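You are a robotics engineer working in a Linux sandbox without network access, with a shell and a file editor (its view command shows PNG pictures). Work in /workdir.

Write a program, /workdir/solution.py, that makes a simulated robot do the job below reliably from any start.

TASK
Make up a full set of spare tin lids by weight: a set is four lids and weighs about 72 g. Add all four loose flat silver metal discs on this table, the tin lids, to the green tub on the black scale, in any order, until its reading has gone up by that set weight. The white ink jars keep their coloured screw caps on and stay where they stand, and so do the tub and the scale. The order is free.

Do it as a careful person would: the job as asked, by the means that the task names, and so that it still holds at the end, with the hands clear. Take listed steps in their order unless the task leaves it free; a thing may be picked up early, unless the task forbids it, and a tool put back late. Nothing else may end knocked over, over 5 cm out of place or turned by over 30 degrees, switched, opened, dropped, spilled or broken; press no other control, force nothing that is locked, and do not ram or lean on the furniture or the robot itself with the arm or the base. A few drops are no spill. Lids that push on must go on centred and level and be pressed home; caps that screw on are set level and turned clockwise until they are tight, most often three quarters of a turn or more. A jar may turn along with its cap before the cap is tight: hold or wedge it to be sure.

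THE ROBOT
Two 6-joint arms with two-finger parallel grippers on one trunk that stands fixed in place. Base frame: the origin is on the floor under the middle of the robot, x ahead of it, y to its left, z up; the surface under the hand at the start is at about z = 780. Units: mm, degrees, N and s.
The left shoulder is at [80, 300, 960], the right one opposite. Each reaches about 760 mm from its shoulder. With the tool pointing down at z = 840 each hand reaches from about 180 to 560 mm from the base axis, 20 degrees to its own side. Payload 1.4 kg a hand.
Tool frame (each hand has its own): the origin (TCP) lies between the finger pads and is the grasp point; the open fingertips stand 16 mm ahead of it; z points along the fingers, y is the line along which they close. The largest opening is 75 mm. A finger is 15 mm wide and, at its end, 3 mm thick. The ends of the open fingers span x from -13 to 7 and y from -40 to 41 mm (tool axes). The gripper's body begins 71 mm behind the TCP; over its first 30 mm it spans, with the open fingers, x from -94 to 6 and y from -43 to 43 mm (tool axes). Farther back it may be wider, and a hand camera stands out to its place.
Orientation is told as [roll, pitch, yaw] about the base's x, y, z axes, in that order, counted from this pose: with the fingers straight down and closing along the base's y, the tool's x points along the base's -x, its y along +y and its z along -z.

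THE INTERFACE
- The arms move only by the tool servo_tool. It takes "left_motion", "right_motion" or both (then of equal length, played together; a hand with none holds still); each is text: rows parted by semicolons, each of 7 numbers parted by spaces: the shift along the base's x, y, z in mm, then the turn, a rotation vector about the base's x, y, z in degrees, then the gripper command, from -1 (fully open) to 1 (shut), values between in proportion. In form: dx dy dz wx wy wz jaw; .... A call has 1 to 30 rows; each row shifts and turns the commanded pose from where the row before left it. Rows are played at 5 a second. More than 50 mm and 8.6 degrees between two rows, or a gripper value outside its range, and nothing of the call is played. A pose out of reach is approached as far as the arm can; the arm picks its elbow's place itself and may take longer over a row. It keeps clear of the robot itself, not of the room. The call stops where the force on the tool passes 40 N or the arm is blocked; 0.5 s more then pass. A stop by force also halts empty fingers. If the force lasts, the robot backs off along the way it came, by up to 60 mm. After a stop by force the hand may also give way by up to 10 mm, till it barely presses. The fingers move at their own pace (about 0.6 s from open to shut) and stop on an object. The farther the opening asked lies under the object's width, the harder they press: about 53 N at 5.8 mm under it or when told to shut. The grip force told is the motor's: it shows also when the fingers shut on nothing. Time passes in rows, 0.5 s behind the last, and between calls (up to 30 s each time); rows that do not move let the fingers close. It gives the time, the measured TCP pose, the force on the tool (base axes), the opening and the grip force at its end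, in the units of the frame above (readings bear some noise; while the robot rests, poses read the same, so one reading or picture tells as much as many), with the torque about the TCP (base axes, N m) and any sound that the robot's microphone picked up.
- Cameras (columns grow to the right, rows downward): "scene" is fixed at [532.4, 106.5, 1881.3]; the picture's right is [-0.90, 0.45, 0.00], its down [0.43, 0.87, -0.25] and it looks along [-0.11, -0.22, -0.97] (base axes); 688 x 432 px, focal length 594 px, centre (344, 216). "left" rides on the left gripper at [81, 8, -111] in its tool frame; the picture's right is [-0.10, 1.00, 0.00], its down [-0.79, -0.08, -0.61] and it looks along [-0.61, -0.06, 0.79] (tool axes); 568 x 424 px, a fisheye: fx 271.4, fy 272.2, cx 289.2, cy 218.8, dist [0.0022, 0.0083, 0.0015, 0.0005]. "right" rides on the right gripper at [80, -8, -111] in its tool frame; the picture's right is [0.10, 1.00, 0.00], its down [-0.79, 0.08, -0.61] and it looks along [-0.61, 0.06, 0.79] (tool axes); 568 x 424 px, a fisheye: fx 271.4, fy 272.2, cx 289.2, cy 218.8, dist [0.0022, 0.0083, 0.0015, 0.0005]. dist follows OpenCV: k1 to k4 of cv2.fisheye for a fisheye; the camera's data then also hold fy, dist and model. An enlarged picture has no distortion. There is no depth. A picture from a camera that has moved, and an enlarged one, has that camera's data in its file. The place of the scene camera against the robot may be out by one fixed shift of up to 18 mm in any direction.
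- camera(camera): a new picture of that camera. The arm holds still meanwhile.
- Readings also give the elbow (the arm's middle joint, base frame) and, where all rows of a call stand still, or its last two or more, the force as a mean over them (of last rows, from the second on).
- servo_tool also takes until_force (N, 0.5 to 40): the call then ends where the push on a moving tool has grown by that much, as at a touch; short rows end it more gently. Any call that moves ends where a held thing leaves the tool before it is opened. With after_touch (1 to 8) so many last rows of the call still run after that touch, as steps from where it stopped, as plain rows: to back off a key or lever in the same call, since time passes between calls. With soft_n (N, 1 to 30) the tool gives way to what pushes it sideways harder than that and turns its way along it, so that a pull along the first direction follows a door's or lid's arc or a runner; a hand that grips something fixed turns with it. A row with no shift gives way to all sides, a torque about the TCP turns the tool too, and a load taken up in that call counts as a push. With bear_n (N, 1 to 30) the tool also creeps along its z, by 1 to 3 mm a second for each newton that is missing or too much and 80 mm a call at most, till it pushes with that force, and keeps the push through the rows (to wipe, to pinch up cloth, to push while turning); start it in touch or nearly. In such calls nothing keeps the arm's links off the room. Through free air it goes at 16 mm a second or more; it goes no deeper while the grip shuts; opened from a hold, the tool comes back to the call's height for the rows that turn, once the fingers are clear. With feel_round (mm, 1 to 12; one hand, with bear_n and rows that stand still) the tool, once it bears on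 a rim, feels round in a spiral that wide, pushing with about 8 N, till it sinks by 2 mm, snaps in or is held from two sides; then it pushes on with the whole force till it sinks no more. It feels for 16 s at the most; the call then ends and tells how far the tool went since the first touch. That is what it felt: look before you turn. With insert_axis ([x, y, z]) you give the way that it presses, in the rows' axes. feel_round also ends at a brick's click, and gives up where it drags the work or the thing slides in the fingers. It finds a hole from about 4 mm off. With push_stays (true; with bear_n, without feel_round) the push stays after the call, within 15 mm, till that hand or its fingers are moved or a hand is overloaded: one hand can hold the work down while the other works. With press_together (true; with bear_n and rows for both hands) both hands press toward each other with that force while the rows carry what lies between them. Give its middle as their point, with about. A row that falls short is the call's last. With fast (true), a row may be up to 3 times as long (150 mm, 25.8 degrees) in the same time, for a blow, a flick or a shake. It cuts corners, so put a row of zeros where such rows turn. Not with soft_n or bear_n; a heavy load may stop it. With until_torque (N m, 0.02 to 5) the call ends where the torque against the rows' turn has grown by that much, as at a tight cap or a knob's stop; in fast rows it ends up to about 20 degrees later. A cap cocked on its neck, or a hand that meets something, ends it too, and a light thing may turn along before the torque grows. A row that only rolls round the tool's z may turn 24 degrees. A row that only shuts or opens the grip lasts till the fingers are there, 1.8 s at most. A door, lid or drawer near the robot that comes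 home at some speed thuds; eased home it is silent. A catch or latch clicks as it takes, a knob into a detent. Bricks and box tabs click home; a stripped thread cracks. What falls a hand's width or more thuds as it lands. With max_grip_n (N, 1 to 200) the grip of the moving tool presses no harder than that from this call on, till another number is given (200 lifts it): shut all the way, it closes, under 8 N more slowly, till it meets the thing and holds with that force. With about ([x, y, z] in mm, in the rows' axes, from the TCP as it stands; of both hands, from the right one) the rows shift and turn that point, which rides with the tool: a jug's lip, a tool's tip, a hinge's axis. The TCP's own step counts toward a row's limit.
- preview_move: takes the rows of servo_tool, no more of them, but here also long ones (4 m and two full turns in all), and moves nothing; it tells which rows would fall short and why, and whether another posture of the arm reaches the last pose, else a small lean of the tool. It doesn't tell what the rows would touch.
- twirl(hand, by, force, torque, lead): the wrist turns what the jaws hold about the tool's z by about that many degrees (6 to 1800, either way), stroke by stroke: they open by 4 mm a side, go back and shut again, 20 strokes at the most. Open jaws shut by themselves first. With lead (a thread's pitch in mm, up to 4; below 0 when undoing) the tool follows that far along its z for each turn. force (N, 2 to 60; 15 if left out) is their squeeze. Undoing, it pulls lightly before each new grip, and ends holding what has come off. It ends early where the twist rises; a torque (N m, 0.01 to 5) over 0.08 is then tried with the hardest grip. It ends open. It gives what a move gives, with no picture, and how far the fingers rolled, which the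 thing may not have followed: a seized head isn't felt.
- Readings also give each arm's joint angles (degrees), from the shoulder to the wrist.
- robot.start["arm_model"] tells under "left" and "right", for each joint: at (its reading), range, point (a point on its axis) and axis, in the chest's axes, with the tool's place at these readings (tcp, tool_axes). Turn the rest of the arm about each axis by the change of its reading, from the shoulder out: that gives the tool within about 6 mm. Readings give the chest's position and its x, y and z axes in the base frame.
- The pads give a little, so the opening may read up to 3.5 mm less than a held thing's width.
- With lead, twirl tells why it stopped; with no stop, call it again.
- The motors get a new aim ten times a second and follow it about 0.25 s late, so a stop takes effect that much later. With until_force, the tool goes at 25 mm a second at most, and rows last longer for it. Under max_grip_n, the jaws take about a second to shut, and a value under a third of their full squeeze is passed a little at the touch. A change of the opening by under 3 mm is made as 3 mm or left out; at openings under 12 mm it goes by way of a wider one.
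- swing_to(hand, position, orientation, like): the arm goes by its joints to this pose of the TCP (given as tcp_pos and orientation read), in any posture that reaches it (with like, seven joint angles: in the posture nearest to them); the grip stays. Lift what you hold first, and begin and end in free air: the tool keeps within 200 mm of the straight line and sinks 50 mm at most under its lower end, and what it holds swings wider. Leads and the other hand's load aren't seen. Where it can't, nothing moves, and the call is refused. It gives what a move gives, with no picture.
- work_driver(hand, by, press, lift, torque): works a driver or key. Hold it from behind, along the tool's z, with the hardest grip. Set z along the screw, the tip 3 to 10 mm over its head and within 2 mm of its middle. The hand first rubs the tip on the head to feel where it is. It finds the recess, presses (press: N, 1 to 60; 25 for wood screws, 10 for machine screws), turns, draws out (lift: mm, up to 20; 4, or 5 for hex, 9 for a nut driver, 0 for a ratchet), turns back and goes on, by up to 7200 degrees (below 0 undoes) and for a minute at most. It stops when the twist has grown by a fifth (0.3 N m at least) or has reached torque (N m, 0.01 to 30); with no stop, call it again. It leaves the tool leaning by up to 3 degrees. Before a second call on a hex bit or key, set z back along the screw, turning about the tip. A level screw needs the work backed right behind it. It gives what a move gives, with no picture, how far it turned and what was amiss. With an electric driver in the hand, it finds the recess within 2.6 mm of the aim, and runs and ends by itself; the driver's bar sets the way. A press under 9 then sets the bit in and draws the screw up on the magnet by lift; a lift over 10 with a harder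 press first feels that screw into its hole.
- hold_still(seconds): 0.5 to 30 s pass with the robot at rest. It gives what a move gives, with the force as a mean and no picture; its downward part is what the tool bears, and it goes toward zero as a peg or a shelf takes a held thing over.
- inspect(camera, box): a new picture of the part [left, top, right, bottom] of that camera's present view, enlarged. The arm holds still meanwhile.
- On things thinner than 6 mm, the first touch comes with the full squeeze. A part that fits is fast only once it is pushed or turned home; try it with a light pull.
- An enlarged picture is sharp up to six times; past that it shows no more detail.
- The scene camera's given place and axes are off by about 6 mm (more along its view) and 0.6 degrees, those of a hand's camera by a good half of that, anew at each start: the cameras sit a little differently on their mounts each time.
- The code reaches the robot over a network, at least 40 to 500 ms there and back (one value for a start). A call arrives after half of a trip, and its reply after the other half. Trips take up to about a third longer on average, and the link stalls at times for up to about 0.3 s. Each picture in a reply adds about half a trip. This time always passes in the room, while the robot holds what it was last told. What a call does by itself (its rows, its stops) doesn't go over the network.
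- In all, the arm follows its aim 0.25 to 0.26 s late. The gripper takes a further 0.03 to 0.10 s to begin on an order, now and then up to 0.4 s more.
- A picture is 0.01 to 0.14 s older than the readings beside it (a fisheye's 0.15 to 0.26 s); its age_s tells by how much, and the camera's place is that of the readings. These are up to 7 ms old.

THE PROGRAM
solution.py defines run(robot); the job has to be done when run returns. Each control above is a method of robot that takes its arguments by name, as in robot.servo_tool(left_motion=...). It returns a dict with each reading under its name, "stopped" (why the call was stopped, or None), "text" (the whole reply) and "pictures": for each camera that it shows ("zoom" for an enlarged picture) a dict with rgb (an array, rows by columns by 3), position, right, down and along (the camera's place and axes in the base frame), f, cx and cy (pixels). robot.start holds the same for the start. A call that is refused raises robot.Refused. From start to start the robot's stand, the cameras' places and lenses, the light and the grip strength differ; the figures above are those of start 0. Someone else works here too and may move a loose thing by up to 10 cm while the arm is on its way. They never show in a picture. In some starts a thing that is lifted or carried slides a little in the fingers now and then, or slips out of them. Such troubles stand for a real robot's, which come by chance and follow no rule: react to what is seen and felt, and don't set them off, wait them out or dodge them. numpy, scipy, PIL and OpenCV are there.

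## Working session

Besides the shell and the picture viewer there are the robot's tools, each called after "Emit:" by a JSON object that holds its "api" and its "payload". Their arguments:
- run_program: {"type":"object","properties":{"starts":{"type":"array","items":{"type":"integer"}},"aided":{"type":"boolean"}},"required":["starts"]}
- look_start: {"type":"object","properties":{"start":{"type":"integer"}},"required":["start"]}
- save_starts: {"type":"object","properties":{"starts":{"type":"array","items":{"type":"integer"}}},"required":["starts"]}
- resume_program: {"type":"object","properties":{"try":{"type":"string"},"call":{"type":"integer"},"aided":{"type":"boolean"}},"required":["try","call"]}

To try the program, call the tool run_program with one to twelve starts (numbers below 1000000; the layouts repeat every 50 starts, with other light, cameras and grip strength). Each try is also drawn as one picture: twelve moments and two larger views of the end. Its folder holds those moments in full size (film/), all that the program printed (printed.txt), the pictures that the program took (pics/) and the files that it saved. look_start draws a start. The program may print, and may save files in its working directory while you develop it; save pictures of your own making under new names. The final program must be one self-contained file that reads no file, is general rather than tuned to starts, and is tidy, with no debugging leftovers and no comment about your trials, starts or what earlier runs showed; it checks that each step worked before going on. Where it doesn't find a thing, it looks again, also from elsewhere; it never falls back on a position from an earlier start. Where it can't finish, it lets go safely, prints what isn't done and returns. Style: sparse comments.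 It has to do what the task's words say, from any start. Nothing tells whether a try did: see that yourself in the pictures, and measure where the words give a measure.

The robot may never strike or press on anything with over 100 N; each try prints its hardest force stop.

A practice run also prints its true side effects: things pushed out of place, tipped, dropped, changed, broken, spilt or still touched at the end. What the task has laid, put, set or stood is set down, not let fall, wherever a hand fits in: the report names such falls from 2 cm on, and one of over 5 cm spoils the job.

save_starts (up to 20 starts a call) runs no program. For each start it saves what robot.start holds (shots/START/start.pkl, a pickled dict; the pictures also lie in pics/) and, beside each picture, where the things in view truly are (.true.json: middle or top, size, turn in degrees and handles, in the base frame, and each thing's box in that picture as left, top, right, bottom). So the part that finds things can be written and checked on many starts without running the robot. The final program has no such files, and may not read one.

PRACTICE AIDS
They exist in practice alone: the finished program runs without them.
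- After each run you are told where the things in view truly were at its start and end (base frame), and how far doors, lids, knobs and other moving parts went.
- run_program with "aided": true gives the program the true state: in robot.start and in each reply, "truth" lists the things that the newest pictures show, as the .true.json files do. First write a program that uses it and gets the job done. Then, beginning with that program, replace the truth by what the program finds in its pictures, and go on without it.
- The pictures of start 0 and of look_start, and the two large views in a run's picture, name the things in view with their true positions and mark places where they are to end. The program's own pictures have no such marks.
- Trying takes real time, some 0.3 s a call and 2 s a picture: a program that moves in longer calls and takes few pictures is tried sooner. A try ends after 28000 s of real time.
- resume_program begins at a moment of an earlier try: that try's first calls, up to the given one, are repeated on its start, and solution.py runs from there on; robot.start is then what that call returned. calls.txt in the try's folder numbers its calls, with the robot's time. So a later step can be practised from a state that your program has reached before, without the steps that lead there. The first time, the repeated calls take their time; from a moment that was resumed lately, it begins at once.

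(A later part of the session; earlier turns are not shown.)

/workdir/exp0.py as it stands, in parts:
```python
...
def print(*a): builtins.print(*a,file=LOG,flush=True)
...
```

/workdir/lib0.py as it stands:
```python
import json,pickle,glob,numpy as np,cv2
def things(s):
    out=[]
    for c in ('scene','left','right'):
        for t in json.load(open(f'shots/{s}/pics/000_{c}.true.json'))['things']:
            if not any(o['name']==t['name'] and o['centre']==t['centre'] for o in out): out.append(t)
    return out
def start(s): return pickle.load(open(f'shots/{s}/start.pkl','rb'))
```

View /workdir/start0/pics/000_scene.png

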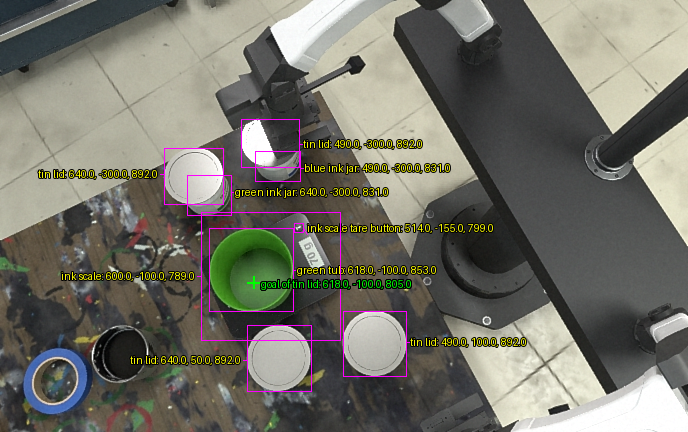

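```bash
cd /workdir && cat runs/011_start1/log.txt; cat runs/011_start1/calls.txt | head -20; python3 -c "
import lib0
s=lib0.start(0)
print(s.keys())
print(s['arm_model'])
for t in lib0.things(0): print(t)
"
```

```text
right go [ 300. -300.  990.] err [-1.4  1.5 -3.6] [0.2 0.7 0.2] F [-0.4  1.5 -2.4] gap 75.0 0.1 q [  0.3 -15.7 116.3  60.   89.9   0.1] None []
left go [ 380.  300. 1000.] err [ 2.8  0.7 -2. ] [ 0.3 -0.   0. ] F [-1.7 -0.8 -2. ] gap 75.0 0.1 q [ 0.   2.3 98.1 59.7 90.2 -0.1] None []
calib 0.77 [ 5.5 -1.1 -7. ]
settle [ 0.5 -0.7  3.6] [-0.4  0.5 -0.8] bias [-0.4  0.6 -3.2] [ 0.  -0.   0.2]
lid 0.67 [-5.5  2.5  3.7] [-0.8  1.3]
settle [-2.5  0.9 -1.5] [ 0.4 -0.4  0.7] bias [ 2.2 -0.8  1.3] [0.1 0.1 0.4]
   T [([443.0, -300.0, 895.0], 5)]
right go [ 389.6 -307.6  941.9] err [-2.6 -0.1 -5. ] [ 0.3  0.7 -0. ] F [-0.3  0.8 -4.5] gap 10.4 23.1 q [-22.8 -13.2 164.1 -35.2  60.3  75.6] None []
   T [([439.0, -298.0, 915.0], 21)]
right go [ 389.6 -307.6 1001.9] err [-2.   0.8 -6.4] [ 0.4  0.8 -0. ] F [ 1.3 -0.6 -3.9] gap 10.2 48.0 q [-22.5 -26.4 154.8 -12.7  60.5  75.6] None []
   T [([439.0, -298.0, 972.0], 21)]
right go [ 523.5 -107.5 1023. ] err [-2.9 -0.9  1.6] [ 0.3 -0.1  0.1] F [-6.9 -3.3 -4.1] gap 10.2 47.9 q [20.8 27.9 64.1 61.9 99.6 89.8] None []
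tub 0.7713909777979719 [1.6 4.4 5.8] [-1.2  0.3]
settle [-2.8 -1.6  0.8] [ 0.4 -0.   1.7] bias [ 2.5  1.5 -0.7] [0.2 0.1 0.3]
settle [-0.4 -0.7  6.2] [-0.3 -0.3  1. ] bias [ 0.4  0.6 -5.6] [ 0.3 -0.1  0.3]
tub 0.7407983285006444 [0.9 5.2 4.4] [-0.9  0.4]
settle [-0.   0.1  6.9] [-0.8  0.1 -0.2] bias [ 0.  -0.1 -6.2] [ 0.3 -0.1  0.3]
right go [559.5 -90.1 902.3] err [-0.3 -0.2  7.3] [ 0.3 -0.2  0.2] F [-0.8  0.7  2.2] gap 10.1 47.4 q [ 21.4  37.3  76.1  39.3 100.5  89.9] None []
   T [([586.0, -94.0, 859.0], 63)]
right go [559.5 -90.1 899.3] err [-0.3 -0.4  5.8] [ 0.3 -0.1  0.2] F [3.6 2.7 2. ] gap 10.1 47.7 q [ 21.4  37.5  76.7  38.5 100.5  89.9] None []
   T [([586.0, -94.0, 854.0], 63)]
right go [559.5 -90.1 896.3] err [0.3 0.2 8.2] [ 0.4 -0.3  0.2] F [-0.8 -0.2  1.8] gap 10.1 47.3 q [ 21.4  37.6  76.9  38.1 100.5  89.9] None []
   T [([587.0, -93.0, 854.0], 63)]
right go [559.5 -90.1 893.3] err [-0.4 -0.2  7.5] [ 0.3 -0.2  0.2] F [-0.5 -1.2  1.7] gap 10.1 48.0 q [ 21.4  37.7  77.5  37.5 100.5  89.9] None []
   T [([586.0, -94.0, 850.0], 63)]
right go [559.5 -90.1 890.3] err [ 2.1 -0.4  9.2] [ 0.5 -0.7  0.1] F [-5.  -0.8  1.9] gap 10.1 47.6 q [ 21.3  37.8  77.8  36.5 100.5  89.9] None []
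   T [([588.0, -93.0, 849.0], 62)]
right go [559.5 -90.1 887.3] err [ 3.2  1.2 11.9] [ 0.7 -1.2  0.2] F [2.  1.  2.1] gap 10.1 47.6 q [ 21.4  37.8  78.1  35.6 100.5  89.9] None []
   T [([591.0, -92.0, 849.0], 62)]
   T [([591.0, -92.0, 849.0], 62)]
   T [([589.0, -92.0, 848.0], 60)]
right go [548.8 -94.  909.6] err [ 1.3  0.5 -6.1] [-0.1  0.5  0. ] F [ 8.1  3.3 -0.1] gap 17.1 0.0 q [ 21.5  35.9  79.3  38.2 100.7  90.2] None []
   T [([577.0, -97.0, 812.0], 4)]
right go [ 522.6 -104.  1005.6] err [ 0.4 -0.5 -7.8] [-0.2  1.1  0. ] F [-2.5 -1.  -3.2] gap 17.1 0.0 q [ 21.5  28.1  69.9  56.2 100.7  90.2] None []
   T [([576.0, -97.0, 807.0], 0)]
[{'name': 'green tub', 'centre': [571.0, -99.0, 853.0], 'size': [140.0, 136.0, 110.0], 'yaw': -90.0, 'tilt': 0, 'foot_top_z': [798.0, 908.0]}]
   T [([576.0, -97.0, 807.0], 0)]
settle [ 0.4 -1.8  4.2] [1.  0.2 0.9] bias [-0.3  1.6 -3.8] [ 0.2 -0.2  0. ]
lid 0.67 [-5.3  3.2  4.1] [-1.1  1.3]
settle [-3.1  0.4 -0. ] [ 0.7 -0.1  2.1] [ 0.6  0.1 -0.4] bias [ 2.2 -0.2 -1.8] [-0.2  0.   0.3]
   T [([595.0, -299.0, 896.0], 7)]
right go [ 542.1 -314.4  938.8] err [-3.   0.3 -9. ] [ 0.5  0.9 -0. ] F [-0.2 -0.5 -2.8] gap 10.5 17.5 q [-17.1  22.3 126.3 -31.7  56.4  73.5] None []
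   T [([588.0, -298.0, 907.0], 21)]
right go [ 542.1 -314.4  998.8] err [-2.   0.3 -8.7] [ 0.5  1.  -0.1] F [-0.5  0.9 -3.2] gap 10.2 49.0 q [-17.   14.  120.6 -17.5  56.4  73.5] None []
   T [([589.0, -299.0, 967.0], 22)]
right go [ 520.8 -108.6 1021.4] err [-2.6  0.9  1.7] [0.3 0.2 0.6] F [-6.1 -3.1 -3.5] gap 10.1 48.6 q [20.9 25.3 69.1 57.5 99.3 89.5] None []
tub 0.7584583371718392 [5.3 5.2 5.8] [-1.2  0.3]
settle [-2.4 -0.6  1.4] [-1.  -0.3 -1.2] bias [ 2.1  0.5 -1.3] [0.  0.5 0.3]
settle [-1.8 -0.6  6.4] [-0.8 -0.   0.9] bias [ 1.6  0.6 -5.8] [0.1 0.1 0.3]
tub 0.7543055060347985 [4.6 6.6 4.3] [-1.   0.3]
settle [-1.5 -0.   5.8] [-0.1  0.2 -0.5] bias [ 1.3  0.  -5.3] [0.1 0.1 0.3]
right go [561.1 -90.4 912.7] err [-0.1 -0.4  5.6] [ 0.2 -0.   0.2] F [3.3 1.7 2.1] gap 10.1 48.2 q [ 21.3  35.8  77.3  37.8 100.5  89.8] None []
   T [([576.0, -97.0, 807.0], 0), ([589.0, -93.0, 868.0], 61)]
right go [561.1 -90.4 909.7] err [-0.4  0.3  6.6] [ 0.2 -0.   0.2] F [0.6 0.6 1.8] gap 10.1 47.6 q [ 21.4  35.9  77.7  37.3 100.6  89.9] None []
   T [([576.0, -97.0, 807.0], 0), ([588.0, -93.0, 866.0], 61)]
right go [561.1 -90.4 906.7] err [-0.4  1.1  7.5] [ 0.2 -0.1  0.3] F [ 0.6 -0.3  2.4] gap 10.1 48.2 q [ 21.5  35.9  78.1  36.7 100.6  89.9] None []
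   T [([576.0, -97.0, 807.0], 0), ([589.0, -93.0, 864.0], 61)]
right go [561.1 -90.4 903.7] err [-0.8  0.8  6.8] [ 0.2 -0.1  0.2] F [-0.7  0.1  1.3] gap 10.1 48.1 q [ 21.5  36.1  78.8  36.  100.6  89.9] None []
   T [([576.0, -97.0, 807.0], 0), ([589.0, -93.0, 860.0], 61)]
right go [561.1 -90.4 900.7] err [0.9 0.6 8.5] [ 0.4 -0.5  0.2] F [-0.6  0.   1.9] gap 10.1 47.9 q [ 21.4  36.2  79.1  35.1 100.6  89.9] None []
   T [([578.0, -96.0, 807.0], 0), ([590.0, -92.0, 859.0], 61)]
right go [561.1 -90.4 897.7] err [ 2.1  1.5 10.8] [ 0.5 -0.9  0.3] F [1.2 0.6 3.3] gap 10.1 48.3 q [ 21.4  36.2  79.5  34.3 100.6  89.9] None []
   T [([580.0, -95.0, 807.0], 0), ([592.0, -92.0, 859.0], 61)]
   T [([580.0, -95.0, 807.0], 0), ([592.0, -92.0, 859.0], 61)]
   T [([580.0, -95.0, 807.0], 0), ([590.0, -93.0, 857.0], 55)]
right go [549.7 -94.5 919.6] err [ 1.6  0.6 -5.6] [0.1 0.2 0.1] F [6.6 3.4 0. ] gap 16.9 0.0 q [ 21.4  33.8  81.4  35.9 100.7  90. ] None []
   T [([580.0, -95.0, 807.0], 0), ([578.0, -104.0, 820.0], 2)]
right go [ 521.5 -105.3 1014.9] err [-0.5 -0.8 -9.1] [-0.2  0.8  0.1] F [-3.5 -1.8 -4.8] gap 16.9 0.2 q [ 21.4  25.3  73.2  53.4 100.7  90. ] None []
   T [([580.0, -95.0, 807.0], 0), ([578.0, -104.0, 818.0], 0)]
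[{'name': 'green tub', 'centre': [575.0, -97.0, 853.0], 'size': [140.0, 136.0, 110.0], 'yaw': -90.0, 'tilt': 0, 'foot_top_z': [798.0, 908.0]}]
   T [([580.0, -95.0, 807.0], 0), ([578.0, -104.0, 818.0], 0)]
right go [ 350. -350. 1020.] err [-0.2  0.8  0.7] [-0.1  0.2 -0.2] F [ 4.2 -1.4  3. ] gap 16.9 0.1 q [-29.7 -31.6 136.5  29.2  68.   69.9] None []
calib 0.61 [-3.4 -6.9  3.2]
settle [-1.  -1.6  0.5] bias [0. 0. 0.] [-0.2  0.1 -0.1]
lid 0.61 [ 1.2  6.  -2.6] [-0.2 -3. ]
settle [-1.7  1.8 -2. ] [-0.8  0.5 -0.2] bias [ 1.5 -1.6  1.8] [-0.1  0.3  0.2]
   T [([443.0, 99.0, 894.0], 4)]
left go [399.9 126.  937.1] err [-2.   2.1 -5.9] [0.4 0.6 0.1] F [ 0.3 -1.6 -2.3] gap 10.2 17.5 q [ 38.2  -3.2 158.2 -40.7 100.5 -88.4] None []
   T [([442.0, 100.0, 911.0], 23)]
left go [399.9 126.  997.1] err [-1.2  0.8 -6.3] [0.4 0.5 0. ] F [-0.3  1.1 -4.2] gap 9.8 51.5 q [ 38.2 -16.1 150.3 -19.9 100.5 -88.4] None []
   T [([443.0, 99.0, 971.0], 23)]
left go [ 523.   -53.5 1015.2] err [0.3 4.3 4.5] [ 0.  -0.3  0.6] F [-5.5  3.2 -2.5] gap 9.8 51.6 q [ 38.7  41.2  48.5  54.9  80.9 -89. ] None []
tub 0.7742596942832718 [11.1  6.3  4.3] [ 0.1 -1.8]
settle [-1.9  0.7  2.2] [-0.3  1.   0.1] bias [ 1.7 -0.6 -2. ] [-0.2  0.1  0.3]
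settle [-1.8  1.1  5.6] [0.  0.5 0.4] bias [ 1.6 -1.  -5.1] [-0.4 -0.   0.2]
tub 0.7398577869059856 [13.6  7.2  2.7] [-0.1 -1.5]
settle [-4.1  2.3  0.7] [ 2.1 -2.1  3.4] [ 0.5  0.  -7.2] [-0.1  0.7 -5.3] [0.6 0.1 3.1] [-0.2 -0.4  0.9] bias [ 0.9 -1.   4.5] [0.3 0.5 0.3]
   T [([580.0, -105.0, 877.0], 57), ([580.0, -95.0, 807.0], 0), ([578.0, -104.0, 818.0], 0)]
   T [([566.0, -96.0, 829.0], 0), ([580.0, -95.0, 807.0], 0), ([577.0, -103.0, 818.0], 0)]
left go [556.5 -65.8 952.5] err [ 1.2 -1.4 -6.8] [0.1 0.2 0.3] F [12.  -8.8  2.8] gap 16.8 0.0 q [ 38.1  53.6  42.5  50.4  81.3 -90.5] None []
   T [([566.0, -96.0, 829.0], 0), ([580.0, -95.0, 807.0], 0), ([577.0, -103.0, 818.0], 0)]
left go [ 527.   -42.7 1045.2] err [  1.9   0.  -10. ] [0.6 0.8 0.3] F [-4.4  3.5 -3.1] gap 16.8 0.0 q [ 38.   49.3  28.9  69.1  81.2 -90.6] None []
   T [([566.0, -96.0, 829.0], 0), ([580.0, -95.0, 807.0], 0), ([577.0, -103.0, 818.0], 0)]
[{'name': 'green tub', 'centre': [574.0, -97.0, 853.0], 'size': [140.0, 136.0, 110.0], 'yaw': -90.0, 'tilt': 0, 'foot_top_z': [798.0, 908.0]}]
   T [([566.0, -96.0, 829.0], 0), ([580.0, -95.0, 807.0], 0), ([577.0, -103.0, 818.0], 0)]
1 1.4 s servo_tool
2 3.0 s servo_tool
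3 6.6 s servo_tool
4 6.8 s camera
5 8.1 s servo_tool
6 9.4 s servo_tool
7 9.6 s camera
8 11.0 s servo_tool
9 11.9 s servo_tool
10 12.1 s camera
11 13.3 s servo_tool
12 14.2 s servo_tool
13 16.2 s servo_tool
14 17.9 s servo_tool
15 19.0 s servo_tool
16 20.1 s servo_tool
17 22.4 s servo_tool
18 22.6 s camera
19 23.8 s servo_tool
20 24.7 s servo_tool
dict_keys(['stopped', 'text', 'time', 'left_tcp_pos', 'left_orientation', 'left_contact_force', 'left_wrist_torque', 'left_finger_gap', 'left_grasp_force', 'left_joint angles', 'left_elbow', 'right_tcp_pos', 'right_orientation', 'right_contact_force', 'right_wrist_torque', 'right_finger_gap', 'right_grasp_force', 'right_joint angles', 'right_elbow', 'chest position', 'chest axes', 'pictures', 'arm_model'])
{'left': {'at': [0.03, 26.66, 0.0, 93.14, 60.16, 89.76, -0.26], 'range': [[-148.0, 173.0], [-88.0, 118.0], [0.0, 0.0], [2.0, 175.0], [-88.0, 88.0], [2.0, 178.0], [-118.0, 118.0]], 'point': [[60.0, 300.0, -40.9], [80.0, 300.0, 0.0], [80.0, 300.0, 0.0], [198.5, 299.9, 235.9], [440.9, 299.8, 166.3], [480.4, 299.8, 92.3], [441.0, 299.6, 57.0]], 'axis': [[0.0, 0.0, -1.0], [0.0006, 1.0, 0.0], [0.0, 0.0, 0.0], [0.0006, 1.0, 0.0], [0.0006, 1.0, 0.0], [1.0, -0.0006, 0.0008], [-0.0008, 0.0043, 1.0]], 'slides': [False, False, False, False, False, False, False], 'tcp': [397.1, 299.3, -74.1], 'tool_axes': [[-1.0, 0.0051, -0.0009], [0.0051, 1.0, -0.0043], [0.0008, -0.0043, -1.0]]}, 'right': {'at': [0.3, 26.8, 0.0, 93.24, 59.69, 90.31, -0.32], 'range': [[-148.0, 173.0], [-88.0, 118.0], [0.0, 0.0], [2.0, 175.0], [-88.0, 88.0], [2.0, 178.0], [-118.0, 118.0]], 'point': [[60.0, -300.0, -40.9], [80.0, -299.9, 0.0], [80.0, -299.9, 0.0], [199.0, -299.2, 235.6], [441.2, -298.0, 164.9], [481.0, -297.8, 91.1], [441.7, -298.2, 55.6]], 'axis': [[0.0, 0.0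, 1.0], [-0.0052, 1.0, 0.0], [0.0, 0.0, 0.0], [-0.0052, 1.0, 0.0], [-0.0052, 1.0, 0.0], [-1.0, -0.0052, -0.0046], [0.0047, -0.0054, -1.0]], 'slides': [False, False, False, False, False, False, False], 'tcp': [398.3, -299.4, -75.6], 'tool_axes': [[-0.9999, -0.0108, -0.0046], [-0.0108, 0.9999, -0.0054], [0.0047, -0.0054, -1.0]]}}
{'name': 'tin lid', 'centre': [490.0, 100.0, 892.0], 'size': [100.0, 100.0, 11.0], 'yaw': -90.0, 'tilt': 0, 'foot_top_z': [886.0, 897.0], 'box': [343, 311, 406, 376]}
{'name': 'green tub', 'centre': [618.0, -100.0, 853.0], 'size': [140.0, 136.0, 110.0], 'yaw': -90.0, 'tilt': 0, 'foot_top_z': [798.0, 908.0], 'box': [209, 228, 293, 311]}
{'name': 'tin lid', 'centre': [490.0, -300.0, 892.0], 'size': [100.0, 100.0, 11.0], 'yaw': -90.0, 'tilt': 0, 'foot_top_z': [886.0, 897.0], 'box': [241, 119, 299, 167]}
{'name': 'tin lid', 'centre': [640.0, 50.0, 892.0], 'size': [100.0, 100.0, 11.0], 'yaw': -90.0, 'tilt': 0, 'foot_top_z': [886.0, 897.0], 'box': [247, 325, 311, 391]}
{'name': 'tin lid', 'centre': [640.0, -300.0, 892.0], 'size': [100.0, 100.0, 11.0], 'yaw': -90.0, 'tilt': 0, 'foot_top_z': [886.0, 897.0], 'box': [164, 148, 223, 204]}
{'name': 'lid', 'centre': [490.0, -300.0, 878.0], 'size': [74.0, 74.0, 16.0], 'yaw': -90.0, 'tilt': 0, 'foot_top_z': [870.0, 886.0]}
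{'name': 'blue ink jar', 'centre': [490.0, -300.0, 831.0], 'size': [88.0, 88.0, 103.0], 'yaw': -90.0, 'tilt': 0, 'foot_top_z': [780.0, 883.0], 'box': [255, 151, 300, 181]}
{'name': 'ink scale tare button', 'centre': [514.0, -155.0, 799.0], 'handles': [[514.0, -155.0, 801.0]], 'moves': 'slides', 'axis': [0.0, 0.0, -1.0], 'now': -0.0, 'shut_open': [0.0, 2.0], 'box': [294, 223, 303, 232]}
{'name': 'lid', 'centre': [490.0, 100.0, 878.0], 'size': [74.0, 74.0, 16.0], 'yaw': -90.0, 'tilt': 0, 'foot_top_z': [870.0, 886.0]}
{'name': 'red ink jar', 'centre': [490.0, 100.0, 831.0], 'size': [88.0, 88.0, 103.0], 'yaw': -90.0, 'tilt': 0, 'foot_top_z': [780.0, 883.0]}
{'name': 'lid', 'centre': [640.0, -300.0, 878.0], 'size': [74.0, 74.0, 16.0], 'yaw': -90.0, 'tilt': 0, 'foot_top_z': [870.0, 886.0]}
{'name': 'green ink jar', 'centre': [640.0, -300.0, 831.0], 'size': [88.0, 88.0, 103.0], 'yaw': -90.0, 'tilt': 0, 'foot_top_z': [780.0, 883.0], 'box': [187, 175, 231, 215]}
{'name': 'red ink pot', 'centre': [665.0, 285.0, 828.0], 'size': [87.0, 85.0, 95.0], 'yaw': -10.0, 'tilt': 0, 'foot_top_z': [780.0, 875.0]}
{'name': 'ink scale', 'centre': [600.0, -100.0, 789.0], 'size': [170.0, 220.0, 18.0], 'yaw': -90.0, 'tilt': 0, 'foot_top_z': [780.0, 798.0], 'box': [201, 212, 340, 340]}
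{'name': 'black rag', 'centre': [684.0, 400.0, 789.0], 'corners': [[756.0, 466.0, 780.0], [602.0, 464.0, 784.0], [604.0, 345.0, 781.0], [750.0, 342.0, 780.0]], 'top_z': 807.0, 'own_corners': [[615.0, 348.0, 780.0], [750.0, 342.0, 780.0], [756.0, 466.0, 780.0], [602.0, 464.0, 784.0]], 'lies_open': 0.74}
{'name': 'lid', 'centre': [640.0, 50.0, 878.0], 'size': [74.0, 74.0, 16.0], 'yaw': -90.0, 'tilt': 0, 'foot_top_z': [870.0, 886.0]}
```

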